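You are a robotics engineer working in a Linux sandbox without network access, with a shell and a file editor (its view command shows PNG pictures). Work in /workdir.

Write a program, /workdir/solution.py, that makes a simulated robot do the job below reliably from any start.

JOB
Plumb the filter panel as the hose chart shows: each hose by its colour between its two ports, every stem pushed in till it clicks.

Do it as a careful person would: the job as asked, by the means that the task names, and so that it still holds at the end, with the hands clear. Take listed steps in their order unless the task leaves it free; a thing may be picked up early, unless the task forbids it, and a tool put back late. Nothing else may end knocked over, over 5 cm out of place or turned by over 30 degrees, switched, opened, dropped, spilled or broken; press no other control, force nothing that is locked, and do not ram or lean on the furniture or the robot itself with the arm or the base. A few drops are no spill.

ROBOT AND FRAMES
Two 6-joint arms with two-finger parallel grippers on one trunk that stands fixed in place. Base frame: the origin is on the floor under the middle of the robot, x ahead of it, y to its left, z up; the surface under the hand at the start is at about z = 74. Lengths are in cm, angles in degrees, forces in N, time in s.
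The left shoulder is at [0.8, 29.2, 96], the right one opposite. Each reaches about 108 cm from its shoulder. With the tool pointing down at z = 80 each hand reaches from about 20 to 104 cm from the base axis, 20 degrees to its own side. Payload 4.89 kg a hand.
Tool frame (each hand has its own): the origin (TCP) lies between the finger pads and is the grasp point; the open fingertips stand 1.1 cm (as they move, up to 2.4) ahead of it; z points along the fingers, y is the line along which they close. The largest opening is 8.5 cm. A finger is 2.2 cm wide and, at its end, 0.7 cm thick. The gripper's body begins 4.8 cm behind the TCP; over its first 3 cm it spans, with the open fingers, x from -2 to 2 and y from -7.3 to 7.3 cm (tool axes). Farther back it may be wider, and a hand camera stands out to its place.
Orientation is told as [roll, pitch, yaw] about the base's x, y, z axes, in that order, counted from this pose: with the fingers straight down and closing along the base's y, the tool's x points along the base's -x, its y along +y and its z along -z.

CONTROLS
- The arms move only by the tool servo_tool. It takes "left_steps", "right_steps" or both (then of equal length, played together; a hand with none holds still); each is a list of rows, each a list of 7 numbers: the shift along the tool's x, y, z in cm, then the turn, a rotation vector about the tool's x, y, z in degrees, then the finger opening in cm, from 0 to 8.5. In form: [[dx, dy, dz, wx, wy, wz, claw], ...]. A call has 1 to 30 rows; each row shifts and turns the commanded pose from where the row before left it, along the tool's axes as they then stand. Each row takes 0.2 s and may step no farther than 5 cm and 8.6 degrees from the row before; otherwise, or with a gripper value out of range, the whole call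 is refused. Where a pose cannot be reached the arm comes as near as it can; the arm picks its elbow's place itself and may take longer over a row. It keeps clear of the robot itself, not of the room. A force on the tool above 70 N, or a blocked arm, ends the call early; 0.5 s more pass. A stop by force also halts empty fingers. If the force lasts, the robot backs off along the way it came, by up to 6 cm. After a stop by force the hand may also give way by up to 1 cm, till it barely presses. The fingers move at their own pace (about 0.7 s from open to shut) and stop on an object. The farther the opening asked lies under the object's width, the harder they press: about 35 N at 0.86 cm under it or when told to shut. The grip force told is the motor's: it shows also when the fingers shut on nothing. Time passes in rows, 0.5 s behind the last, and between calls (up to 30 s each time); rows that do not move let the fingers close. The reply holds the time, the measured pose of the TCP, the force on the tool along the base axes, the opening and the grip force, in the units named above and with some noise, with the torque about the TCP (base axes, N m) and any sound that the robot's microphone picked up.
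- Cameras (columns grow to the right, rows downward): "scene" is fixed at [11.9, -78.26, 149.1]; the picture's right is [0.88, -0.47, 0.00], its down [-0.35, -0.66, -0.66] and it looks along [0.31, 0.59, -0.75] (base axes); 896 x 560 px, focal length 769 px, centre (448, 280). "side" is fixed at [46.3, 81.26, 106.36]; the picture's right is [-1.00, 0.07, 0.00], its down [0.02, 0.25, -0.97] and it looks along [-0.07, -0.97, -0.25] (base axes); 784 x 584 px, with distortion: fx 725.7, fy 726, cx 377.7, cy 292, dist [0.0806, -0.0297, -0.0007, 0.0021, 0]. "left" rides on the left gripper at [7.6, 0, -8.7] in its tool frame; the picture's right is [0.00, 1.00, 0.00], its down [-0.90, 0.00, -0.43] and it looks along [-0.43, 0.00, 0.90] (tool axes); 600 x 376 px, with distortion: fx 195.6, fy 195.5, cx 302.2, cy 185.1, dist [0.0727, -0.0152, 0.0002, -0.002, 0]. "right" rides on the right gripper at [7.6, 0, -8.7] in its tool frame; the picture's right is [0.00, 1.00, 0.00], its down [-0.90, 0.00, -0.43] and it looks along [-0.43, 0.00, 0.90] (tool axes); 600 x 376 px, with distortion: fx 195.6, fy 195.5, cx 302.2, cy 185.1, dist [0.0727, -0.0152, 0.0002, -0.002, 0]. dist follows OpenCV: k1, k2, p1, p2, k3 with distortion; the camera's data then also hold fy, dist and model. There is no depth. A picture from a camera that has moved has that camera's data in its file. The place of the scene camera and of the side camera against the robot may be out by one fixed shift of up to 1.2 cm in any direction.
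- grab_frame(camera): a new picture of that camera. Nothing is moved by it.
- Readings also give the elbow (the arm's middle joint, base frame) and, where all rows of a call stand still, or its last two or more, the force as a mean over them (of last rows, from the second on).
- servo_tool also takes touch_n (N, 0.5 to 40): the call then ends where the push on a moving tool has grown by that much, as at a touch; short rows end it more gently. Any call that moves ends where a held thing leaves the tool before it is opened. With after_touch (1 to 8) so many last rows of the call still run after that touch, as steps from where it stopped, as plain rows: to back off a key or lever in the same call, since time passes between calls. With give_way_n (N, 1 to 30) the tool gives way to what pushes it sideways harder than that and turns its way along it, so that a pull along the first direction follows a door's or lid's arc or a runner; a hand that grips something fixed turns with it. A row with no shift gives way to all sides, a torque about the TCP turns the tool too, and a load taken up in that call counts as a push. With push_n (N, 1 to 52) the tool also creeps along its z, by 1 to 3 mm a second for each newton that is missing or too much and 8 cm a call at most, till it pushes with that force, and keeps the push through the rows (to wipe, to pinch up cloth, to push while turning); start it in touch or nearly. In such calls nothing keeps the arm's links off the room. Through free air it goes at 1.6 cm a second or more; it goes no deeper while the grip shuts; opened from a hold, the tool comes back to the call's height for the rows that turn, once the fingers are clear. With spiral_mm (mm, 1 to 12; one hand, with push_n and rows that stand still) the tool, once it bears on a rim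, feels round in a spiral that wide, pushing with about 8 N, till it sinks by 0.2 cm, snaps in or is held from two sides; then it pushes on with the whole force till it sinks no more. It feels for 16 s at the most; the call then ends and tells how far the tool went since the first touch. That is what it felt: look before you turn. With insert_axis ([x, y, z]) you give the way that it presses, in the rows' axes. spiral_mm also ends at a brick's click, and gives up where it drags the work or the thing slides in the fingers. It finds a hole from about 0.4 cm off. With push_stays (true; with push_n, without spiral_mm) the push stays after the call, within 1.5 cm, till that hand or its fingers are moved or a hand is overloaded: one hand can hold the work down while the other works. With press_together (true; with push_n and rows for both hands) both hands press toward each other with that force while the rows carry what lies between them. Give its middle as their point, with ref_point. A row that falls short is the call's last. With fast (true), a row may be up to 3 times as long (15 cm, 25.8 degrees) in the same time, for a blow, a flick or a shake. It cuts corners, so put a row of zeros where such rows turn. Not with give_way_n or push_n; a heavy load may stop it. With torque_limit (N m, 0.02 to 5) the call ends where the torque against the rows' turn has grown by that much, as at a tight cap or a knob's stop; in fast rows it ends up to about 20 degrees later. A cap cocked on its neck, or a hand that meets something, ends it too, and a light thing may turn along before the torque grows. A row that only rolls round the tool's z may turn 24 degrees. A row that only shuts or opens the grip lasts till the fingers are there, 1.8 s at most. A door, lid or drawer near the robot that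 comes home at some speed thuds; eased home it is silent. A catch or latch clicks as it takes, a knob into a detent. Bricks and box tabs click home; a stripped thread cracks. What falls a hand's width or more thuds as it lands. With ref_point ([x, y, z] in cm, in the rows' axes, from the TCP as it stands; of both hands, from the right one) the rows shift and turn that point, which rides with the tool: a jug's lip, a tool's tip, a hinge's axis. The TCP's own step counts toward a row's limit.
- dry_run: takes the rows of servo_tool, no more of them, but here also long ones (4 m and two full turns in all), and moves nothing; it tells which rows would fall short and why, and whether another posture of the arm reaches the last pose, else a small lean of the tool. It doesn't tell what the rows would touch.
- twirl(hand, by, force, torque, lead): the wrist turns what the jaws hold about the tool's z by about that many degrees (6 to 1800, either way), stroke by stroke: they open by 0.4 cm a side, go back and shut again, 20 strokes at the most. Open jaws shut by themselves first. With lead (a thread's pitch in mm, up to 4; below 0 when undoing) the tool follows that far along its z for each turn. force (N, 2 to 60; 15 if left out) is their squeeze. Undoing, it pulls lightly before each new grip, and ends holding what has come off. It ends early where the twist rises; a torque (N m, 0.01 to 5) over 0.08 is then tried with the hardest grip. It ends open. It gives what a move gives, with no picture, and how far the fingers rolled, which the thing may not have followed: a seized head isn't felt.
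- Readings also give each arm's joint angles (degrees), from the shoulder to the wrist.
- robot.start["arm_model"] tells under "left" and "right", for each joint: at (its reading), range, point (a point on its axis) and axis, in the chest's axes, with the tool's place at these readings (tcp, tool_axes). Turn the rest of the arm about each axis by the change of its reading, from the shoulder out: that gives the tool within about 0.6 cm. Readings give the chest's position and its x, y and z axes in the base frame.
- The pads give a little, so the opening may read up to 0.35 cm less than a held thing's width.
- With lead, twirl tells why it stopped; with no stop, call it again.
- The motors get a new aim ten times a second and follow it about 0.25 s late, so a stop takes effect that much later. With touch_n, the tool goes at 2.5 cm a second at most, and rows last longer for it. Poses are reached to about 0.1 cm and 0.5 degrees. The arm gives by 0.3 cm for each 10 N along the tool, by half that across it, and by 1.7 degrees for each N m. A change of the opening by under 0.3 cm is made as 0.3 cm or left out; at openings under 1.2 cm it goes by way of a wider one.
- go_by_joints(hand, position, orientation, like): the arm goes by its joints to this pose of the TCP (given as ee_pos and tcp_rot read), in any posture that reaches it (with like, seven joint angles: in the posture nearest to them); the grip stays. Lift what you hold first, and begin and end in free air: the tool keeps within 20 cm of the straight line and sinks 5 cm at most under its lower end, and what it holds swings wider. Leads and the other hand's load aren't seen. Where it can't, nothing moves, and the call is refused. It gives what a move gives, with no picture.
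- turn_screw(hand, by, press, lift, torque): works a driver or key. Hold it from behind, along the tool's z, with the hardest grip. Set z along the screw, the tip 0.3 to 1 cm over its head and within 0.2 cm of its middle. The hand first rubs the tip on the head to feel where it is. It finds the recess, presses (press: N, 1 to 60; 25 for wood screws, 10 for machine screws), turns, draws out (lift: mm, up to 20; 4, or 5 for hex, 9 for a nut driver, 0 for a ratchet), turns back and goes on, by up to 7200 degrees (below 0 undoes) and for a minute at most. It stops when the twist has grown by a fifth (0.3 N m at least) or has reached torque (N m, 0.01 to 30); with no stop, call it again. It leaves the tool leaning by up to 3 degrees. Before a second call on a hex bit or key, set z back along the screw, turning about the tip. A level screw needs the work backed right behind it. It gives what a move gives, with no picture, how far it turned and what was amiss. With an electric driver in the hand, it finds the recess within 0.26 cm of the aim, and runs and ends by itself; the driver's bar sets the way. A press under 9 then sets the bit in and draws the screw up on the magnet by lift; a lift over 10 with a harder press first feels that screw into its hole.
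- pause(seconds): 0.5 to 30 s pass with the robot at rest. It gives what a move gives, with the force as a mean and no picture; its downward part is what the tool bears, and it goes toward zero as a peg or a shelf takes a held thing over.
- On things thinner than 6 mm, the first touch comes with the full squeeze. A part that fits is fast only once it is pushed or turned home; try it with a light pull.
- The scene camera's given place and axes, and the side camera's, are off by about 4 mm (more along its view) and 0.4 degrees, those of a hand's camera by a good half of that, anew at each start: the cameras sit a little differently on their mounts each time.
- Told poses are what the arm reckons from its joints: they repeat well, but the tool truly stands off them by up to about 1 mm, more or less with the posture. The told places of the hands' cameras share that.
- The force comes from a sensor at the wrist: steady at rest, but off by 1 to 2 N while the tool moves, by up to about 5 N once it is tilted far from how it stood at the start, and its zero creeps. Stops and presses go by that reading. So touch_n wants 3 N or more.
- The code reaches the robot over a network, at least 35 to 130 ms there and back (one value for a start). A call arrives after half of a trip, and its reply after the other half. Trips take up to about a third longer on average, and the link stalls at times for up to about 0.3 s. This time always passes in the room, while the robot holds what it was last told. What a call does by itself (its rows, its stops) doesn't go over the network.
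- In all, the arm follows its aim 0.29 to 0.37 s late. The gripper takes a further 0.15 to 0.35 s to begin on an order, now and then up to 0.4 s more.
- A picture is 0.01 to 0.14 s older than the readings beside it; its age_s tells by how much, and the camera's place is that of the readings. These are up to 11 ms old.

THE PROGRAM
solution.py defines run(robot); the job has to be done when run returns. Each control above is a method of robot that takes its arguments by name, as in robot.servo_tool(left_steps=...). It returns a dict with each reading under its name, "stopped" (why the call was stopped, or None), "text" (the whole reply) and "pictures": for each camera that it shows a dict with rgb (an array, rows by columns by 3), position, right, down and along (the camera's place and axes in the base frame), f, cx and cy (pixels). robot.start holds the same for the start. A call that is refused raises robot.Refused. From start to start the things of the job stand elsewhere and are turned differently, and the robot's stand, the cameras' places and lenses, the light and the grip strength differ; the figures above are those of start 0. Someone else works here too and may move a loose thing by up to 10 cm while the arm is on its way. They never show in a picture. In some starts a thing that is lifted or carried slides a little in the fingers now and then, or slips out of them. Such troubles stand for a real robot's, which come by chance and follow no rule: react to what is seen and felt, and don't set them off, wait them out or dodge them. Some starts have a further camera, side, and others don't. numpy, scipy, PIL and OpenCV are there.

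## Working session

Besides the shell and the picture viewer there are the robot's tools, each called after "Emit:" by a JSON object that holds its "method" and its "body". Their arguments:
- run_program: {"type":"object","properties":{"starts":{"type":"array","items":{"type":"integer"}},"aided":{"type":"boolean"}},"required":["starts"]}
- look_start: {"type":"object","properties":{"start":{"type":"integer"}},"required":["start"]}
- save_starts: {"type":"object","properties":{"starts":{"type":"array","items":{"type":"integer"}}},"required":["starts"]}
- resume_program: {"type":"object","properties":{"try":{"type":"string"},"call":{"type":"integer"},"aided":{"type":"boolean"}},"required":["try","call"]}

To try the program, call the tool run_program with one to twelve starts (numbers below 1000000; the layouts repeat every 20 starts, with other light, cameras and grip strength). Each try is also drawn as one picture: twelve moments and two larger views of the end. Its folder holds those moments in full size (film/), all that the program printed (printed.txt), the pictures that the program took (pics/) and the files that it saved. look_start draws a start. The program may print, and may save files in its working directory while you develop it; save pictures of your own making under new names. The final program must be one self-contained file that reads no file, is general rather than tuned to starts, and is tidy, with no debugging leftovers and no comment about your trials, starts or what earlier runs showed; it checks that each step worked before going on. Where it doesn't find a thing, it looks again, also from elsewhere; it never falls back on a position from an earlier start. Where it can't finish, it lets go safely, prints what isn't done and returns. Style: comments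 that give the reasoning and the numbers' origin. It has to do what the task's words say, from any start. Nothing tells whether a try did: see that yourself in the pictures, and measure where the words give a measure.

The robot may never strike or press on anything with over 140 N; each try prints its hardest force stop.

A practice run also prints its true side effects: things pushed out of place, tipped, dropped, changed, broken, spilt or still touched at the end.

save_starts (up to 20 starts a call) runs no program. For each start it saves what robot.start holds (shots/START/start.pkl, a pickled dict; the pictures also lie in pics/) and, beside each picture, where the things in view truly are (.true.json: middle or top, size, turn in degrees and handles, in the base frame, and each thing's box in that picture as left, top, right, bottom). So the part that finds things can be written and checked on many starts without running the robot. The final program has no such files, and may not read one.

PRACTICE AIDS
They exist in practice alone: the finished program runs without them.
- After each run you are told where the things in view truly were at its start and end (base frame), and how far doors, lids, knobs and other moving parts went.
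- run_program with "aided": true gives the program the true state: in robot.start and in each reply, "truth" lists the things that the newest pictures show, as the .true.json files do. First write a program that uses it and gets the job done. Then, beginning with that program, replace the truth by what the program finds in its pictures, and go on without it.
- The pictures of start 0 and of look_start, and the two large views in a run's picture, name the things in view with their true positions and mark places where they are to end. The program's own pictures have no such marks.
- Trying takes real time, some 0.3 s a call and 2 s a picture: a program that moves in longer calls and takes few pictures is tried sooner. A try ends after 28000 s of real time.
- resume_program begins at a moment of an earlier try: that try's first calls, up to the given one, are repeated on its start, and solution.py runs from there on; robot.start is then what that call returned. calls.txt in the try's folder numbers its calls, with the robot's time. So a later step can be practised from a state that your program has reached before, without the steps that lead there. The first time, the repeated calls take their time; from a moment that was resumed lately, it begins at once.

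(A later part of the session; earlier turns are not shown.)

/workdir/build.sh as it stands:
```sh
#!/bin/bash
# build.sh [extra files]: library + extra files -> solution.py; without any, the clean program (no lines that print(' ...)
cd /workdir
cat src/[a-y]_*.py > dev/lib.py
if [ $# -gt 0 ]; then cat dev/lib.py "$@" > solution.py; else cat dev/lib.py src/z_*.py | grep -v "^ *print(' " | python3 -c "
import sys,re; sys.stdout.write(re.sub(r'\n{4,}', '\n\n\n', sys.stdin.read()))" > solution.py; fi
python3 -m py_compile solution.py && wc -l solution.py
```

```bash
cd /workdir && sed -n 1080,1450p solution.py
```

```text
    def cost(self, room, arm, hoses):
        """Cost and finger opening; the cost is infinite if something is in the way."""
        points, radii = np.vstack([hose.line for hose in hoses]), np.concatenate([hose.radii for hose in hoses])
        own = np.concatenate([np.full(len(hose.line), hose is self.hose) for hose in hoses])
        others = ~own | (segment_distance(points, self.plug.tip, self.plug.root - 3 * self.plug.axis) > 0.8)
        for opening in 2 * self.radius + np.array([1.6, 0.8]):
            spheres = np.vstack([gripper_spheres(width) for width in np.linspace(2 * self.radius, opening, 3)])
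            centres = point_of(self.pose, spheres[:, :3])
            gaps = np.linalg.norm(centres[:, None] - points[others], axis=-1) - spheres[:, 3:] - radii[others]
            if (gap := gaps.min(initial=1)) > 0.15:
                crowding = room.crowding(arm, [shifted(self.pose, rise * UP) for rise in (0, 5, 9)], opening=opening).sum()
                far_side = arm.side * room.panel.to_panel(self.plug.middle)[1] < 0
                return crowding + 10 * (2.6 + 2 * self.radius - opening - gap) + 5 * far_side, opening
        return np.inf, OPEN

    def load(self):
        return np.c_[(self.hose.line - self.pose[:3]) @ tool_axes(self.pose[3:]), self.hose.radii + 0.3][::2]

    def upending(self, room, arm):
        """The poses, as far as there is room, that stand the hose on its open end, so that what hangs on it slides off."""
        across, poses = np.cross(UP, self.hose.forward), []
        for angle in (20, 40, 60, 75):
            turn = Rotation.from_rotvec(across * angle, degrees=True).as_matrix()
            poses.append(np.r_[self.hose.mouth + turn @ (self.pose[:3] - self.hose.mouth) + (1 + angle / 30) * UP,
                               tool_angles(turn @ tool_axes(self.pose[3:]))])
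        return poses[:np.cumprod(room.clearance(arm, poses, opening=2 * self.radius) > 0.5).sum()]


def grasps_to_shift(hose, table):
    """Ways to lift a hose aside, each with the number of its place along the hose's line. A tube is so thin that the
    fingertips have to touch the table to get round it, and so the hand can lean only where the tube is raised."""
    for number, plug in zip((5, len(hose.line) - 6), hose.plugs):
        for slant in (33, 55, 75, 90):
            yield number, Grasp(hose, plug, Hold(slant))
    for number in range(12, len(hose.tube) + 4, 3):
        point, axis = hose.line[number], unit((hose.line[number + 1] - hose.line[number - 1]) * [1, 1, 0])
        point = np.r_[point[:2], max(point[2] - 0.25, table + TUBE_RADIUS)]
        for way, slant, lean in product((axis, -axis), (90, 65), (0, 25, -25) if point[2] > table + 1.2 else (0,)):
            yield number, Grasp(hose, Plug(hose.colour, point + way, way), Hold(slant, TUBE_RADIUS + 0.05), lean)


def plan_shift(room, arms, link, hoses):
    """The arm, grasp, opening and upending poses with which to lay a hose aside so that one for the link comes free.

    A hose that lies across the held leg would be caught on the hand; one across the other leg slides off."""
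    wanted = [hose for hose in hoses if hose.colour == link.colour]
    near = cKDTree(np.vstack([hose.line for hose in wanted]))
    options = []
    for hose in [hose for hose in hoses if near.query(hose.line)[0].min() < 2]:
        burden = hose.burden(hoses)
        crossed = burden.max() > 0.1
        for number, grasp in grasps_to_shift(hose, room.panel.table):
            caught = burden[min(number, BEND - 3):max(number, BEND + 3) + 1].max()
            # On a tube the hold is less sure than on a plug, the more so at a slant or above the table.
            askew, height = 90 - grasp.hold.slant + abs(grasp.lean), grasp.plug.middle[2] - room.panel.table
            unsure = 0 if grasp.plug in hose.plugs else 5 + 0.2 * askew + 3 * height
            for arm in arms:
                cost, opening = grasp.cost(room, arm, hoses)
                if cost < np.inf:
                    poses = grasp.upending(room, arm) if crossed else []
                    cost = (0.2 * cost + 20 * caught + 8 * burden.max() - 2 * len(poses) + 8 * crossed
                            + 6 * (hose not in wanted) + unsure + 3 * (len(hose.plugs) < 2) + link.whim(grasp.pose))
                    options.append((cost, arm, grasp, opening, poses))
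    if not options:
        raise Trouble('no hose can be got hold of')
    return min(options, key=lambda option: option[0])[1:]


def plan_spreading(room, arms, hose):
    """The arm and pose that put shut fingers on the table between a hose's legs, as near to the plugs as they fit in."""
    gaps = (hose.tube[::-1] - hose.tube)[:HALF_STEPS - 4]
    number = 1 + np.flatnonzero(np.r_[True, np.linalg.norm(gaps[1:-1, :2], axis=1) < 2.6])[-1]
    spot = np.r_[hose.tube[number, :2] + gaps[number, :2] / 2, room.panel.table]
    poses = [pose_with(PAD_CORNER * UP, spot, [0, 0, wrapped(azimuth(gaps[number]) + turn)]) for turn in (90, -90)]
    options = [(room.crowding(arm, [pose], opening=OPEN)[0], arm, pose) for arm in arms for pose in poses]
    cost, arm, pose = min(options, key=lambda option: option[0])
    return (arm, pose) if cost < np.inf else None


def plan_laying(room, arm, grasp, hoses):
    """Hand poses that lay the held hose beside the panel, best first: clear of the others, and easy to take again."""
    hose, plug, panel = grasp.hose, grasp.plug, room.panel
    others = cKDTree(np.vstack([other.line[:, :2] for other in hoses if other is not hose] + [np.zeros(2)]))
    middle = (hose.mouth + hose.line[BEND]) / 2

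    def laid(hold, plug, radius, turn, spot):
        axis, centre = unit(turn @ plug.axis * [1, 1, 0]), turn @ (plug.middle - middle) + spot
        return hold.pose(np.r_[centre[:2], panel.table + radius + 0.1] + axis * PLUG_LENGTH / 2, axis, UP)

    options = []
    for x, y, aside in product(np.arange(-5, 18, 2.), (33, 38, 43), (-70, -35, 0, 35, 70)):
        spot = panel.to_base([x, y * arm.side, 0])
        turn = about_z(panel.yaw - 90 * arm.side + aside - azimuth(hose.forward))
        line = (hose.line - middle) @ turn.T * [1, 1, 0] + np.r_[spot[:2], panel.table + 3]
        outside = box_distance(panel.to_panel(line)[:, :2] * [1, arm.side], *LAYING_ROOM).max()
        if outside < 0 and room.distance(line).min() > 2.5:
            cost = 3 * max(5 - others.query(line[:, :2])[0].min(), 0) ** 2 + (aside / 35) ** 2
            retake = laid(Hold(), hose.plugs[0], BODY_RADIUS, turn, spot)
            options.append((cost, laid(grasp.hold, plug, grasp.radius, turn, spot), retake))
    if not options:
        return [grasp.pose]
    costs, poses, retakes = map(np.array, zip(*options))
    costs += 0.3 * (room.crowding(arm, poses, opening=OPEN) + np.minimum(room.crowding(arm, retakes, opening=OPEN), 200))
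    return [poses[i] for i in np.argsort(costs)[:4] if costs[i] < np.inf] + [grasp.pose]


def way_off(pose, hold):
    """The poses through which the open hand leaves a seated plug: up its tube, then away from it."""
    side = tool_axes(pose[3:]) @ hold.side
    return [shifted(pose, 2 * UP + 0.5 * side), shifted(pose, 4 * UP + 4.5 * side)]


def seat_costs(room, arm, hold, port, yaws):
    """For each yaw, how crowded the hand is as it seats a plug in the port and leaves it."""
    poses = [hold.upright(room.panel.port(port) - UP * STEM_LENGTH, yaw) for yaw in yaws]
    leaving = [way_off(pose, hold)[1] for pose in poses]
    return [1, 0.3] @ room.crowding(arm, poses + leaving, opening=OPEN).reshape(2, -1)


def before_grasp(grasp, distance):
    """The pose from which the fingers slide along their length round a plug."""
    return shifted(grasp, -distance * tool_axes(grasp[3:])[:, 2])


def brushing(poses, line, opening=OPEN):
    """For each pose, a cost that grows as the open gripper comes within 1 cm of a hose's line, and then pushes it away."""
    spheres = gripper_spheres(opening)
    gaps = cKDTree(line).query([point_of(pose, spheres[:, :3]) for pose in poses])[0] - spheres[:, 3]
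    return 15 * np.maximum(1 - gaps.min(1), 0) ** 2


def plan_second_end(room, arm, link, plug, port, line):
    """Cost, grasp and carrying poses that bring a plug, which hangs from this port along this line, to the other port.

    The plug is taken from outside and swung round the seated one, and the hand turns along to spare the hose a twist."""
    anchor, goal = room.panel.port(port), room.panel.port(link.other(port))
    hold, out, onward, asides = DEEP_HOLD, plug.tip - anchor, goal - anchor, np.arange(-105, 106, 15)
    room = room.including(link, hanging_line(anchor, 0 * UP)[:OWN_LEG])
    grasps = np.array([hold.pose(plug.tip, plug.axis, heading(azimuth(out) + aside)) for aside in asides])
    poses = [before_grasp(grasp, distance) for grasp in grasps for distance in (0, 2, 6)]
    tube = line[np.linalg.norm(line - plug.body, axis=1) > 4]
    grasp_costs = room.crowding(arm, poses, opening=OPEN) + brushing(poses, tube)
    grasp_costs = grasp_costs.reshape(-1, 3) @ [1, 0.5, 0.5] + (asides / 37) ** 2 + link.whim(grasps)
    yaws = np.arange(-180., 180, 15)
    seating = seat_costs(room, arm, hold, link.other(port), yaws)
    share, options = np.linspace(0, 1, 9), []
    reach = np.linspace(np.linalg.norm(out[:2]) + 1, np.linalg.norm(onward), 9) + 2 * np.sin(np.pi * share)
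    for swing in (azimuth(onward) - azimuth(out)) % 360 + np.array([0, -360]):
        tips = anchor + reach[:, None] * heading(azimuth(out) + swing * share) + np.outer(2.5 + 1.5 * share, UP)
        for i in np.argsort(grasp_costs)[:5]:
            twists = wrapped(yaws - grasps[i, 5] - 0.65 * swing)
            costs = grasp_costs[i] + seating + (twists / 30) ** 2 + (swing / 90) ** 2
            for j in [j for j in np.argsort(costs)[:4] if costs[j] < np.inf]:
                turning = grasps[i, 5] + (0.65 * swing + twists[j]) * share
                options.append((costs[j], grasps[i], [hold.upright(tip, yaw) for tip, yaw in zip(tips, turning)]))
    if not options:
        return np.inf, None, None
    poses = np.vstack([[grasp, *carry] for _, grasp, carry in options])
    carrying = room.crowding(arm, poses, hold.load(0)[:4], 2 * BODY_RADIUS).reshape(-1, 10)[:, 1:].mean(1)
    wrist = arm.inverse(poses)[0][:, 5].reshape(-1, 10)
    carrying[np.abs(np.diff(wrist)).max(1) > 180] = np.inf      # it would have to turn through its stop
    plans = [(cost + extra, grasp, carry) for (cost, grasp, carry), extra in zip(options, carrying)]
    return min(plans, key=lambda plan: plan[0])


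def plan_rehanging(room, arm, link, plug):
    """Cost and poses to take a hose's free leg by its tube, lift its plug over the posts and let it down as planned."""
    anchor, tube = room.panel.port(link.seated[0]), link.line(room.panel)[::-1]
    lift = UP * np.clip(anchor[2] + 0.8 - plug.tip[2], 1, 5)
    way = (anchor + 6.5 * link.out - plug.middle) * [1, 1, 0]
    costs, plans = [], []
    for number, slant in product(range(3, 19, 3), (33, 60, 90, 120)):
        axis = unit(tube[number - 2] - tube[number + 2])
        rest = tube[np.linalg.norm(tube - tube[number], axis=1) > 3]
        all_round = Rotation.from_rotvec(np.outer(np.arange(0, 360, 20), axis), degrees=True)
        for side in all_round.apply(unit(np.cross(axis, UP + link.out))):
            grasp = Hold(slant, 1.1).pose(tube[number] + 3 * axis, axis, side)
            carry = [shifted(grasp, by) for by in (lift, lift + way / 2, lift + way, UP + way)]
            plans.append([before_grasp(grasp, 5), grasp, *carry, before_grasp(carry[-1], 5)])
            costs.append(brushing(plans[-1][:2], rest, NARROW).sum() + number / 2)
    crowding = room.including(link, tube[-HALF_STEPS // 2:]).crowding(arm, np.vstack(plans), opening=NARROW)
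    costs = costs + crowding.reshape(len(plans), -1).sum(1) + link.whim(np.array(plans)[:, 1])
    return costs.min(), plans[costs.argmin()]


def plan_first_end(room, arms, link, hold):
    """The ways to seat a hose's first plug as (cost, arm, hang, port, yaw), cheapest first. The other plug must hang
    freely, and one of the arms must be able to take it from there to its port."""
    ways = []
    yaws = room.panel.yaw + np.arange(-150., 151, 15)
    for port in link.ports:
        anchor = room.panel.port(port)
        poses = [hold.upright(anchor + UP * rise, yaw) for yaw in yaws for rise in (-STEM_LENGTH, 3, 8)]
        leaving = {arm: 0.3 * seat_costs(room, arm, hold, port, yaws) for arm in arms}
        for hang in (1, -1):
            load = hold.load(hang)
            costs = {arm: room.crowding(arm, poses, load, OPEN).reshape(-1, 3).sum(1) + leaving[arm] for arm in arms}
            for i in np.flatnonzero(np.min(list(costs.values()), 0) < np.inf):
                line = hanging_line(anchor, heading(yaws[i] + 90 * hang))
                plug = hanging_plug(link.colour, line)
                second = min(plan_second_end(room, arm, link, plug, port, line)[0] for arm in arms)
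                ways += [(costs[arm][i] + second, arm, hang, port, yaws[i]) for arm in arms]
    return sorted([way for way in ways if way[0] < np.inf], key=lambda way: way[0])


def plan_views(room, arm, link, port, target, count, distance=22):
    """Poses that show a plug at or beside a port from well different sides, with nothing before it and little right
    behind it."""
    yaws = np.arange(-180., 180, 15)
    poses = np.array([camera_pose(target, distance + more, pitch, yaw)
                      for yaw in yaws for pitch in (-28, -40, -52) for more in (0, 6)])
    rays = unit(target - np.array([point_of(pose, CAMERA) for pose in poses]))
    without = room.including(link, hanging_line(room.panel.port(port), 0 * UP)[:OWN_LEG])
    before, behind = (without.distance(target + rays[:, None] * steps[:, None]).min(1)
                      for steps in (np.arange(-16., -1), np.arange(1., 4.5, 0.7)))
    wrist_turns = arm.inverse(poses)[0][:, 5] - arm.read('joint angles')[-1]
    costs = (room.crowding(arm, poses) + 10 * np.maximum(1.5 - before, 0) ** 2 + 2 * np.maximum(1 - behind, 0) ** 2
             + np.tile([0, 1], len(poses) // 2) + (wrist_turns / 150) ** 2 + 9 * (room.clearance(arm, poses) < 1.5))
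    for _ in range(count):
        best = costs.argmin()
        if costs[best] < np.inf:
            yield poses[best]
        costs += (np.maximum(75 - angle_between(rays, rays[best]), 0) / 20) ** 2


# ------------------------------------------------------------------------------------------------------------ the job
MOST_SHIFTS = 6                         # of loose hoses, for one link


class Plumber:
    def __init__(self, robot):
        self.arms = [Arm(robot, 'left'), Arm(robot, 'right')]
        self.room = Room(self.arms)
        self.working = None
        self.put_back = None            # how to get rid of what the hand holds, should the step fail
        self.may_have_dropped = False
        self.links = []

    @property
    def panel(self):
        return self.room.panel

    # ---- getting about
    def go(self, arm, pose, load=NO_LOAD):
        """Move through free air to the pose; False if there is no way there."""
        path = self.room.route(arm, pose, load)
        if path is None or not arm.gets_through(path):
            return False
        self.arrive(arm, pose, arm.follow(path))
        return True

    def move(self, arm, *poses, **options):
        self.arrive(arm, poses[-1], arm.move(*poses, **options))

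    def arrive(self, arm, pose, stopped):
        if stopped or arm.distance(pose) > 1.5:
            raise Trouble(f'the {arm.name} arm did not get through: {stopped or "it fell short"}')

    def take(self, arm, *poses, radius=BODY_RADIUS):
        """Bring the open fingers round a plug and shut them. A touch on the way stops the hand before it shoves
        anything. Near the end it is likely to be a post, which narrower fingers pass, or the next plug, which a little
        more force wedges aside."""
        if arm.move(*poses, step=0.5, touch_n=6) and 0.2 < arm.distance(poses[-1]) < 1.2:
            arm.grip(2 * radius + 0.6)
            arm.move(shifted(poses[-1], 0.3 * unit(poses[-1][:3] - arm.pose[:3])), poses[-1], step=0.2, touch_n=10)
        if arm.distance(poses[-1]) > 0.4:
            raise Trouble('the fingers met something on their way')
        arm.grip(0.)
        self.check_hold(arm, radius)

    def check_hold(self, arm, radius=BODY_RADIUS):
        width = float(arm.read('grip_width'))
        if abs(width - 2 * radius) > 0.28:
            raise Trouble(f'the fingers are {width:.1f} cm apart instead of {2 * radius:.1f}')

    def park(self, arm):
        if np.linalg.norm(arm.pose - arm.rest) > 3 and not self.go(arm, arm.rest):
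            raise Trouble(f'the {arm.name} arm has no way back')

    def use(self, arm):
        """Only one arm works at a time."""
        if arm is not self.working:
            self.park(self.arms[arm is self.arms[0]])
            self.working = arm

    def look_round(self, arm, choices):
        """One view for each list of poses, from the first of them that the arm can get to."""
        self.use(arm)
        return [arm.look() for poses in choices
                if any(self.go(arm, pose) for pose, room in zip(poses, self.room.clearance(arm, poses)) if room > 1.2)]

    def aim(self, point, distance, pitch, yaw):
        """A camera pose, with its target and yaw in the panel frame."""
        return camera_pose(self.panel.to_base(point), distance, pitch, self.panel.yaw + yaw)

    def views_of(self, arm, link, port, target, count, distance=22):
        return self.look_round(arm, [[pose] for pose in plan_views(self.room, arm, link, port, target, count, distance)])

    # ---- panel and chart
    def find_panel(self, arm):
        """Look down on the table, first where the panel last was, until it is in plain view."""
        spots, height = [(54, 0), (66, 0), (48, 12), (48, -12), (72, 12), (72, -12)], NOMINAL_TABLE + PORT_HEIGHT
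        if self.panel:
            spots, height = [self.panel.origin[:2], *spots], self.panel.origin[2]
        for spot in spots:
            poses = [camera_pose(np.r_[spot, height], distance, pitch, 0) for distance in (34, 39) for pitch in (8, -5)]
            for view in self.look_round(arm, [poses]):
                panel, score = search_panel(view, height)
                if score > 0.45:
                    if self.panel is None or np.abs(panel.place - self.panel.place).max() > 0.7:
                        self.room.panel = panel         # else the finer place, found from the bores, stays
                    return view
        raise Trouble('the panel was not found')

    def calibrate(self, arm):
        """See the ports from three sides, which tells the panel's place from the error in the camera's mount."""
        pictures = []
        for distance in (24, 30):
            choices = [[self.aim([0, y * arm.side + yaw / 25, 0], distance, pitch, yaw)
                        for y in (0, 5, 10, 15) for pitch in ((25, 5, -15) if yaw else (5, -15))]
                       for yaw in (-90, 0, 90)[::arm.side]]
            pictures += [view.picture for view in self.look_round(arm, choices)]
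            panel, mount, sightings, error = fit_panel(pictures, self.panel, np.zeros(6), PORTS, True)
            if sightings >= 18 and error < 0.6:
                self.room.panel, arm.mount = panel, mount
                return
        raise Trouble(f'the {arm.name} camera does not see the ports clearly')

    def follow_panel(self, arm, views):
        """The panel stands loose, so its place is checked on the empty ports in every fitting picture."""
        empty = [port for port in PORTS if not any(port in link.seated for link in self.links)]
        panel, _, sightings, _ = fit_panel([view.picture for view in views], self.panel, arm.mount, empty)
        if sightings > 1 or (sightings and np.linalg.norm(panel.origin - self.panel.origin) < 0.5):
            self.room.panel = panel     # a lone dark spot that lies farther off is more likely a shadow
        return sightings

    def study_chart(self, arm):
        views = []
        for y, distances in ((3, (40, 46, 52, 58)), (14, (40, 46, 52)), (-8, (40, 46, 52)), (3, (50, 56))):
            views += self.look_round(arm, [[self.aim([31, y, 7], distance, pitch, 0)
                                            for distance in distances for pitch in (-52, -45)]])
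            place, score = search_chart(views[-1:], self.panel) if views else (None, 0)
            if score > 0.5:
                self.room.chart = place
                lines = read_chart(views, place)
                if 2 * len(lines) == len(PORTS):
                    # From left to right, so that the hand always has the still empty part of the panel to lean over.
                    # A hose that spans another one's port comes after it.
                    self.links = sorted((Link(*line) for line in lines), key=lambda link: (-min(link.rows), max(link.rows)))
                    return
        raise Trouble('the chart could not be read')

    # ---- loose hoses
    def survey(self, side):
        """Views of the table on one side of the panel (1 left, -1 right, 0 the middle), and the hoses that lie there."""
        arm = self.arms[side < 0] if side else self.working
        if side:
            choices = [[self.aim([x - back, side * y, -PORT_HEIGHT], distance, pitch, 90 * side)
                        for back in (0, 5, 10, 15) for distance in (26, 31, 37) for pitch in (8, 23, -7)]
                       for x, y in ((-14, 20), (-14, 30), (-14, 40), (12, 40), (12, 30), (12, 20))]
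            middle, heights = 29 * side, (0.7, 1.6)
        else:
            choices = [[self.aim([x, y * arm.side, -4], distance, pitch, yaw)
                        for distance in (30, 35, 40) for yaw in (90 * arm.side, 0) for pitch in (8, -7)]
                       for x, y in ((-10, 14), (-10, 0), (-10, -14), (6, -14), (6, 0), (6, 14))]
            middle, heights = 0, np.arange(0.7, 8, 0.9)
        views = self.look_round(arm, choices)
        if len(views) < 2:
            return views, []
        places = np.vstack([level_grid([0, middle, z - PORT_HEIGHT], (36, 28), 0.3).reshape(-1, 3) for z in heights])
```

```bash
cd /workdir && sed -n 1450,1830p solution.py
```

```text
        places = np.vstack([level_grid([0, middle, z - PORT_HEIGHT], (36, 28), 0.3).reshape(-1, 3) for z in heights])
        places = self.panel.to_base(places[(side == 0) | (np.abs(places[:, :2]) > [8.5, 15]).any(1)])
        above = replace(self.room, standing={}).distance(places)        # a plug rests on something, or on a hose that does
        return views, search_hoses(views, places[(above > 0.4) & (above < 1.7)], self.panel.table)

    def find_hoses(self, link):
        """Views and hoses of a part of the table that has a hose for the link. The side of its ports is looked at first,
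        unless a hose may have fallen on the panel."""
        side = 1 if max(link.rows) >= 0 else -1
        for part in (0, side, -side) if self.may_have_dropped else (side, 0, -side):
            views, hoses = self.survey(part)
            if any(hose.colour == link.colour and (part or self.panel.abreast(hose.line)) for hose in hoses):
                return views, hoses
            self.may_have_dropped &= part != 0
        raise Trouble('no hose of that colour is to be seen')

    def look_closer(self, arm, plug, views):
        """A lying plug's pose after a last look from just above it."""
        view = arm.look(PALM_ROW)
        plug = fit_plug([view, *views], plug, 0.15, 4)
        if fit_plug([view], plug, 0.03, 1).score < 0.4:
            raise Trouble('the hose is no longer where it was')
        flat = Plug(plug.colour, [*plug.middle[:2], self.panel.table + BODY_RADIUS], plug.axis * [1, 1, 0])
        flat = fit_plug([view, *views], flat, np.array([0.1, 0.1, 0]), np.array([0, 0, 2]))
        on_table = flat.score > plug.score - 0.05 or max(plug.tip[2], plug.root[2]) < flat.middle[2] + 0.4
        return flat if on_table else plug

    def pick(self, arm, grasp, opening, views, hoses):
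        self.use(arm)
        arm.grip(opening)
        pose = grasp.pose
        if not self.go(arm, shifted(pose, 5 * UP)):
            raise Trouble('there is no way to the hose')
        if grasp.radius == BODY_RADIUS:
            plug = self.look_closer(arm, grasp.plug, views)
            pose = grasp.hold.pose(plug.tip, plug.axis, UP)
        self.put_back = lambda: self.lay_down(arm, grasp, hoses)
        self.take(arm, shifted(pose, 2 * UP), pose, radius=grasp.radius)

    def lay_down(self, arm, grasp, hoses):
        for pose in plan_laying(self.room, arm, grasp, hoses):
            if self.go(arm, shifted(pose, 6 * UP), grasp.load()):
                self.check_hold(arm, grasp.radius)
                arm.move(pose, step=0.6, touch_n=8)
                arm.grip(2 * grasp.radius + 1)
                self.put_back = None
                return self.move(arm, shifted(arm.pose, 6 * UP))
        raise Trouble('there is no place for the hose')

    def shift_hose(self, link, views, hoses):
        """Lift a hose out of a heap, or from where it lies badly, and lay it on a free spot."""
        arm, grasp, opening, upending = plan_shift(self.room, self.arms, link, hoses)
        link.attempts.append(grasp.pose)
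        self.pick(arm, grasp, opening, views, hoses)
        self.move(arm, *upending, shifted([grasp.pose, *upending][-1], 9 * UP), step=1.2)
        self.check_hold(arm, grasp.radius)
        self.lay_down(arm, grasp, hoses)

    def spread_legs(self, arm, pose):
        """Open the fingers between a hose's legs. The table's friction keeps its plugs apart."""
        self.use(arm)
        arm.grip(0.)
        if not self.go(arm, shifted(pose, 4 * UP)):
            raise Trouble('there is no way to the hose')
        arm.move(shifted(pose, -0.1 * UP), step=0.4, touch_n=5)
        arm.grip(4.2)
        self.move(arm, shifted(pose, 6 * UP))

    def make_ready(self, link, views, hoses, free):
        """Do something about a hose whose plugs cannot be taken as it lies. A finger needs 2.9 cm between two plugs.
        Spreading them comes first, twice over, because a lift by the tube can leave a kink in it."""
        link.shifts += 1
        link.failures += link.shifts > MOST_SHIFTS
        for hose in free:
            if np.linalg.norm(hose.plugs[0].body - hose.plugs[1].body) < 2.9:
                link.spreads += 1
                if link.spreads % 3 and (plan := plan_spreading(self.room, self.arms, hose)):
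                    return self.spread_legs(*plan)
        self.shift_hose(link, views, hoses)

    # ---- plugs into ports
    def press(self, arm, hold, mouth, idle):
        """Push the plug home; True if it clicked, which takes 20 to 30 N.

        Each step aims at a force straight down, because the arm gives sideways under load and that would jam the stem.
        idle is the force that the sensor told before the plug touched."""
        clicks, aim, heights = arm.sounds.count('snap'), arm.pose[:3], []
        for push in (16, 23, 28, 33, 38, 44):
            aim += arm.lean(push * UP - (arm.read('ft_force') - idle))
            heights.append(point_of(arm.pose, hold.tip)[2])
            if arm.sounds.count('snap') > clicks or arm.reading['stopped'] or heights[0] - heights[-1] > 0.45:
                break                   # so much way without a click means that the plug slides in the fingers
        if not arm.reading['stopped']:  # take the aim back to where the tool is; a stop has done that already
            arm.move(shifted(arm.pose, arm.pose[:3] - aim))
        return arm.sounds.count('snap') > clicks

    def tap_for_bore(self, arm, hold, mouth, yaw):
        """Tap on the port's top until the stem's tip sinks into the bore's chamfer. Sliding it about instead would
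        pivot the plug in the fingers."""
        for along, across in TAPS:
            spot = mouth + along * heading(yaw) + across * heading(yaw + 90)
            arm.move(shifted(arm.pose, 0.35 * UP), hold.upright(spot + 0.35 * UP, yaw), hold.upright(spot - 0.6 * UP, yaw),
                     step=0.12, touch_n=5)
            if point_of(arm.pose, hold.tip)[2] < mouth[2] - 0.1:
                return True
        return False

    def seat(self, arm, hold, link, port, yaw):
        """Push the held plug into the port below it until it clicks, and let go."""
        self.check_hold(arm)
        view, seen_from = arm.look(), arm.pose
        sightings = self.follow_panel(arm, [view])
        mouth, planned = self.panel.port(port), hold
        if not sightings and looks_into(view, mouth) and port not in DARK_PORTS and link.failures < 2:
            raise Trouble(f'{port} is not where it was')        # after that it is put down to glare
        slants = [planned.slant + pivot for pivot in (0, 7, -7)]
        while slants:
            # The plug may have slid in the fingers. A touch on the port's rim tells by how much.
            hold = hold.corrected(hold.tip, slants.pop(0))
            rim = mouth + 0.6 * heading(yaw + 90)
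            self.move(arm, hold.upright(rim + 0.9 * UP, yaw), pivot=hold.tip, step=0.5, touch_n=10)
            idle = arm.read('ft_force')
            touched = arm.move(hold.upright(rim - UP, yaw), step=0.12, touch_n=5)
            self.check_hold(arm)
            slide = point_of(arm.pose, hold.tip)[2] - mouth[2]
            if not touched:
                break
            hold = hold.corrected(hold.tip + slide * hold.axis, hold.slant)
            if planned is DEEP_HOLD and hold.slant == planned.slant:
                hold = hold.as_seen(view, seen_from, link.colour)       # nothing backed it as the fingers shut
            if not self.tap_for_bore(arm, hold, mouth, yaw):
                break
            arm.servo(np.zeros((3, 6)), push_n=12, spiral_mm=3, insert_axis=hold.axis.tolist(), ref_point=hold.tip.tolist())
            offset = point_of(arm.pose, hold.tip) - mouth
            if not (0.25 < -offset[2] < CATCH + 0.3 and np.linalg.norm(offset[:2]) < 0.75):
                break                   # the tip is still on the rim, or has slipped off it
            hold = hold.corrected(hold.tip - offset * [1, 1, 0] @ tool_axes(arm.pose[3:]), hold.slant)
            if -offset[2] > CATCH - 0.15:
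                return self.push_home(arm, hold, link, port, yaw, idle)
            # A stem that leans by more than about 5 degrees jams half way. It can only have pivoted between the pads,
            # 3 cm above its tip, so the tip's place tells which slant to try next.
            likely = planned.slant + np.degrees((hold.tip - planned.tip) @ planned.side / 3)
            slants.sort(key=lambda slant: abs(slant - likely))
            self.move(arm, shifted(arm.pose, UP * (mouth + UP - point_of(arm.pose, hold.tip))), step=0.6)
        raise Trouble(f'the plug does not go into {port}')

    def push_home(self, arm, hold, link, port, yaw, idle):
        """Click a plug in that stands on the port's catch, and let go. If it is held askew or slides in the fingers, the
        port holds it while they move up to push on its back."""
        mouth = self.panel.port(port)
        if not self.press(arm, hold, mouth, idle):
            arm.grip(OPEN)
            hold = PUSHING_HOLD
            self.take(arm, hold.upright(mouth - CATCH * UP, yaw), radius=TUBE_RADIUS)
            if not self.press(arm, hold, mouth, idle):
                raise Trouble(f'the plug does not click into {port}')
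        link.seated.append(port)
        self.put_back = None
        self.let_go(arm, hold)

    def let_go(self, arm, hold):
        arm.grip(OPEN)
        arm.move(*way_off(arm.pose, hold))

    def first_end(self, link):
        views, hoses = self.find_hoses(link)
        # A hose under another one would take it along. Shifting does not go on for ever, though.
        free = [hose for hose in hoses if hose.colour == link.colour and len(hose.plugs) == 2
                and (hose.burden(hoses).max() < 0.35 or link.shifts >= MOST_SHIFTS)]
        options = []
        for hold in (Hold(), Hold(45), Hold(57)):
            ways = plan_first_end(self.room, self.arms, link, hold) if free else []
            for hose in free:
                for plug, hang in zip(hose.plugs, np.sign(hose.turning) * np.array([1, -1])):
                    grasp = Grasp(hose, plug, hold)
                    for arm in self.arms:
                        extra, opening = grasp.cost(self.room, arm, hoses)
                        extra += 10 * hose.overhang(plug)
                        options += [(cost + extra + link.whim(grasp.pose), arm, grasp, opening, port, yaw, hang)
                                    for cost, *way, port, yaw in ways if way == [arm, hang] and extra < np.inf]
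            if options:
                break
        else:
            return self.make_ready(link, views, hoses, free)
        _, arm, grasp, opening, port, yaw, hang = min(options, key=lambda option: option[0])
        link.attempts.append(grasp.pose)
        self.pick(arm, grasp, opening, views, hoses)
        self.move(arm, shifted(arm.pose, 9 * UP), step=2.5)
        self.check_hold(arm)
        if not self.go(arm, hold.upright(self.panel.port(port) + 6 * UP, yaw), hold.load(hang)):
            raise Trouble(f'there is no way to {port}')
        link.out, link.seen = heading(yaw + 90 * hang), None
        self.seat(arm, hold, link, port, yaw)
        link.failures = 0

    def find_hanging(self, arm, link):
        """The free plug of a hose with one end seated, and the views of it. If it does not hang where it should, there
        are two leads to look into: the likeliest plug near that place, and where the tube from the seated end goes."""
        port = link.seated[0]
        anchor, seated = self.panel.port(port), self.taken_mouths()
        guess, views = hanging_plug(link.colour, hanging_line(anchor, link.out)), []
        for pose in plan_views(self.room, arm, link, port, guess.root, 4):
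            views += self.look_round(arm, [[pose]])
            if len(views) >= 2:
                plug, rating = search_hanging(views, guess, seated, self.room)
                if rating > 0.55 - 0.05 * len(views) and np.linalg.norm(plug.middle - guess.middle) < 1.5:
                    link.seen = None
                    return plug, views
        views += self.views_of(arm, link, port, anchor + 6 * UP + 3 * link.out, 4, 29)
        own = Plug(link.colour, anchor + SHOULDER * UP, -UP)
        leads = [search_hanging(views, guess, seated, self.room)[0], tube_end(views, own, seated)]
        if np.linalg.norm(leads[0].middle - leads[1].middle) < 1.5:
            leads.pop()
        views += [view for lead in leads for view in self.views_of(arm, link, port, lead.root, 2)]
        plug, rating = max((search_hanging(views, lead, seated, self.room) for lead in leads), key=lambda found: found[1])
        if rating < 0.15:
            raise Trouble('the hanging plug is not to be seen')
        first, second = (trace_tube(views, end, HALF_STEPS)[0][0] for end in (own, plug))
        link.seen = self.panel.to_panel(np.vstack([own.body, first, second[::-1]]))
        return plug, views

    def second_end(self, link):
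        first, hold = link.seated[0], DEEP_HOLD
        line = hanging_line(self.panel.port(first), link.out)
        arm = min(self.arms, key=lambda arm: 4 * (arm is not self.working)
                  + plan_second_end(self.room, arm, link, hanging_plug(link.colour, line), first, line)[0])
        self.use(arm)
        arm.grip(OPEN)
        plug, views = self.find_hanging(arm, link)
        self.note_hoses()
        self.follow_panel(arm, views)
        cost, grasp, carry = plan_second_end(self.room, arm, link, plug, first, link.line(self.panel))
        if cost == np.inf or (link.seen is not None and link.failures % 3 == 2):    # a stray plug gets two tries first
            return self.rehang(link, plug)
        link.attempts.append(grasp)
        if not self.go(arm, before_grasp(grasp, 6)):
            raise Trouble('there is no way to the hanging plug')
        plug = search_hanging(views + [arm.look(PALM_ROW)], plug, self.taken_mouths(), self.room)[0]
        grasp = hold.pose(plug.tip, plug.axis, tool_axes(grasp[3:]) @ hold.side)
        self.take(arm, before_grasp(grasp, 4), grasp)
        carry.insert(0, shifted(grasp, 1.5 * UP + 0.5 * unit((plug.middle - line[0]) * [1, 1, 0])))
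        self.put_back = lambda: arm.move(*carry[np.argmin([arm.distance(pose) for pose in carry])::-1], grasp,
                                         pivot=hold.tip, touch_n=10)
        self.move(arm, *carry, pivot=hold.tip, step=2.5)
        self.seat(arm, hold, link, link.other(first), carry[-1][5])

    def rehang(self, link, plug):
        """Bring a hanging plug out of a gap that is too narrow for the fingers. Higher up, at its tube, there is room."""
        link.failures += 1
        plans = {arm: plan_rehanging(self.room, arm, link, plug) for arm in self.arms}
        arm = min(plans, key=lambda arm: plans[arm][0])
        cost, (start, grasp, *carry, _) = plans[arm]
        link.attempts.append(grasp)
        self.use(arm)
        arm.grip(NARROW)
        if cost == np.inf or not self.go(arm, start):
            raise Trouble('the hanging plug cannot be reached')
        self.take(arm, grasp, radius=TUBE_RADIUS)
        arm.move(*carry, step=1.2, touch_n=8)       # as far as the tube lets it; a harder pull could unseat the hose
        link.seen = None
        arm.grip(NARROW)
        self.move(arm, before_grasp(arm.pose, 5))

    def taken_mouths(self):
        return np.array([self.panel.port(port) for link in self.links for port in link.seated])

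    def note_hoses(self):
        """Tell the room how the hoses stand on the panel."""
        self.room.standing = {link: self.panel.to_panel(link.line(self.panel)) for link in self.links if link.seated}

    # ---- checking and mending
    def recover(self):
        """Put back what the hand holds, and get the hand into free air."""
        arm, put_back, self.put_back = self.working, self.put_back, None
        if put_back and arm.opening == 0:
            if arm.grip(0.) > 0.3:
                arm.move(shifted(arm.pose, 4 * UP), step=1.5)
                with suppress(Trouble):
                    put_back()
            else:
                self.may_have_dropped = True
        arm.grip(OPEN)
        arm.move(shifted(arm.pose, 3 * UP - 3 * tool_axes(arm.pose[3:])[:, 2]), step=2)

    def review(self):
        """Look where the panel is and what its ports have in them, and push home a plug that stands loose."""
        arm = self.working
        above = self.find_panel(arm)
        choices = [[self.aim([0, y, 0], distance, pitch, yaw + more)
                    for distance in (28, 33, 38) for pitch in (-35, -22) for more in (0, -np.sign(yaw) * 15)]
                   for y, yaw in ((-10, 60), (-8, 10), (8, -10), (10, -60))[::-arm.side]]
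        views = self.look_round(arm, choices)
        self.follow_panel(arm, [above, *views])
        for link in [link for link in self.links if link.seated or link.failures]:
            for port in link.ports:
                rise = plug_rise(views, link.colour, self.panel.port(port))
                if (rise is not None and rise < 0.15) if port in link.seated else rise is None:
                    continue
                closer = self.views_of(self.working, link, port, self.panel.port(port) + BODY_LENGTH * UP, 3)
                rise = plug_rise(closer if len(closer) > 1 else closer + views, link.colour, self.panel.port(port))
                if port in link.seated and (rise is None or rise > 0.3):
                    link.seated.remove(port)
                if port not in link.seated and rise is not None:
                    self.push_again(link, port, rise)
        self.note_hoses()

    def push_again(self, link, port, rise):
        """Take a plug that stands in its port, and push it home."""
        mouth, hold, yaws = self.panel.port(port), PUSHING_HOLD, np.arange(-180., 180, 15)
        room = self.room.including(link, [mouth - 5 * UP])
        poses = np.array([hold.upright(mouth + (rise + 0.3 - STEM_LENGTH) * UP, yaw) for yaw in yaws])
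        costs = np.array([seat_costs(room, arm, hold, port, yaws) + link.whim(poses) for arm in self.arms])
        which, best = np.unravel_index(costs.argmin(), costs.shape)
        arm, pose = self.arms[which], poses[best]
        link.attempts.append(pose)
        self.use(arm)
        arm.grip(OPEN)
        near, far = way_off(pose, hold)
        if not self.go(arm, far):
            raise Trouble(f'there is no way to the plug in {port}')
        idle = arm.read('ft_force')
        self.take(arm, near, pose, radius=TUBE_RADIUS)
        if self.press(arm, hold, mouth, idle) or rise < 0.3:        # one that is already home does not click again
            link.seated.append(port)
        self.let_go(arm, hold)

    def pops(self):
        """How often a plug has been heard to come out of its port."""
        return sum(arm.sounds.count('pop') for arm in self.arms)

    def prepare(self):
        left, right = self.arms
        self.find_panel(right)
        self.calibrate(right)
        self.study_chart(right)
        self.calibrate(left)

    def work(self):
        """One step after the other. The panel is reviewed after any trouble, and at the end. A link that keeps failing
        waits for the others, unless it is half done and they would hem its free end in. It is given up in the end."""
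        sure = True
        for _ in range(80):
            link = min([link for link in self.links if len(link.seated) < 2 and link.failures < 12],
                       key=lambda link: 0 if link.seated else link.failures // 4, default=None)
            if link is None and sure:
                return
            pops = self.pops()
            try:
                if not sure:
                    self.review()
                elif link.seated:
                    self.second_end(link)
                else:
                    self.first_end(link)
                sure = (not sure or any(len(link.seated) < 2 for link in self.links)) and self.pops() == pops
            except Trouble as trouble:
                print(f'{link or "last check"}: {trouble}')
                if link:
                    link.failures += 1
                self.recover()
                sure = not sure         # a review that fails is not repeated at once
            self.note_hoses()

    def finish(self):
        """Take both hands away, and tell what is not done."""
        for arm in self.arms:
            with suppress(Trouble):
                self.park(arm)
        for link in self.links:
            if len(link.seated) < 2:
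                print(f'Not done: {link}')


def run(robot):
    plumber = Plumber(robot)
    try:
        plumber.prepare()
        plumber.work()
    except Trouble as trouble:
        print(f'The job is not finished: {trouble}')
    plumber.finish()
```

```bash
cd /workdir && cp solution.py v/sol_058.py && grep -n 'last check' src/*.py && sed -i "s/print(f'{link or \"last check\"}: {trouble}')/print(f'Setback at the {link or \"last check\"}, to be mended if possible: {trouble}')/" src/*.py && ./build.sh && diff v/sol_058.py solution.py; python -m py_compile solution.py && python -m pyflakes solution.py 2>/dev/null; awk 'length>125' solution.py | wc -l; grep -n "print(" solution.py; grep -nE "open\(|truth|import " solution.py; cp solution.py v/sol_059.py
```

```text
src/z_main.py:526:                print(f'{link or "last check"}: {trouble}')
1830 solution.py
1806c1806
<                 print(f'{link or "last check"}: {trouble}')
---
>                 print(f'Setback at the {link or "last check"}, to be mended if possible: {trouble}')
0
1806:                print(f'Setback at the {link or "last check"}, to be mended if possible: {trouble}')
1820:                print(f'Not done: {link}')
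1829:        print(f'The job is not finished: {trouble}')
7:from contextlib import suppress
8:from dataclasses import dataclass, field, replace
9:from itertools import combinations, product
11:import cv2
12:import numpy as np
13:from scipy.optimize import least_squares
14:from scipy.sparse.csgraph import dijkstra
15:from scipy.spatial import cKDTree
16:from scipy.spatial.transform import Rotation
```

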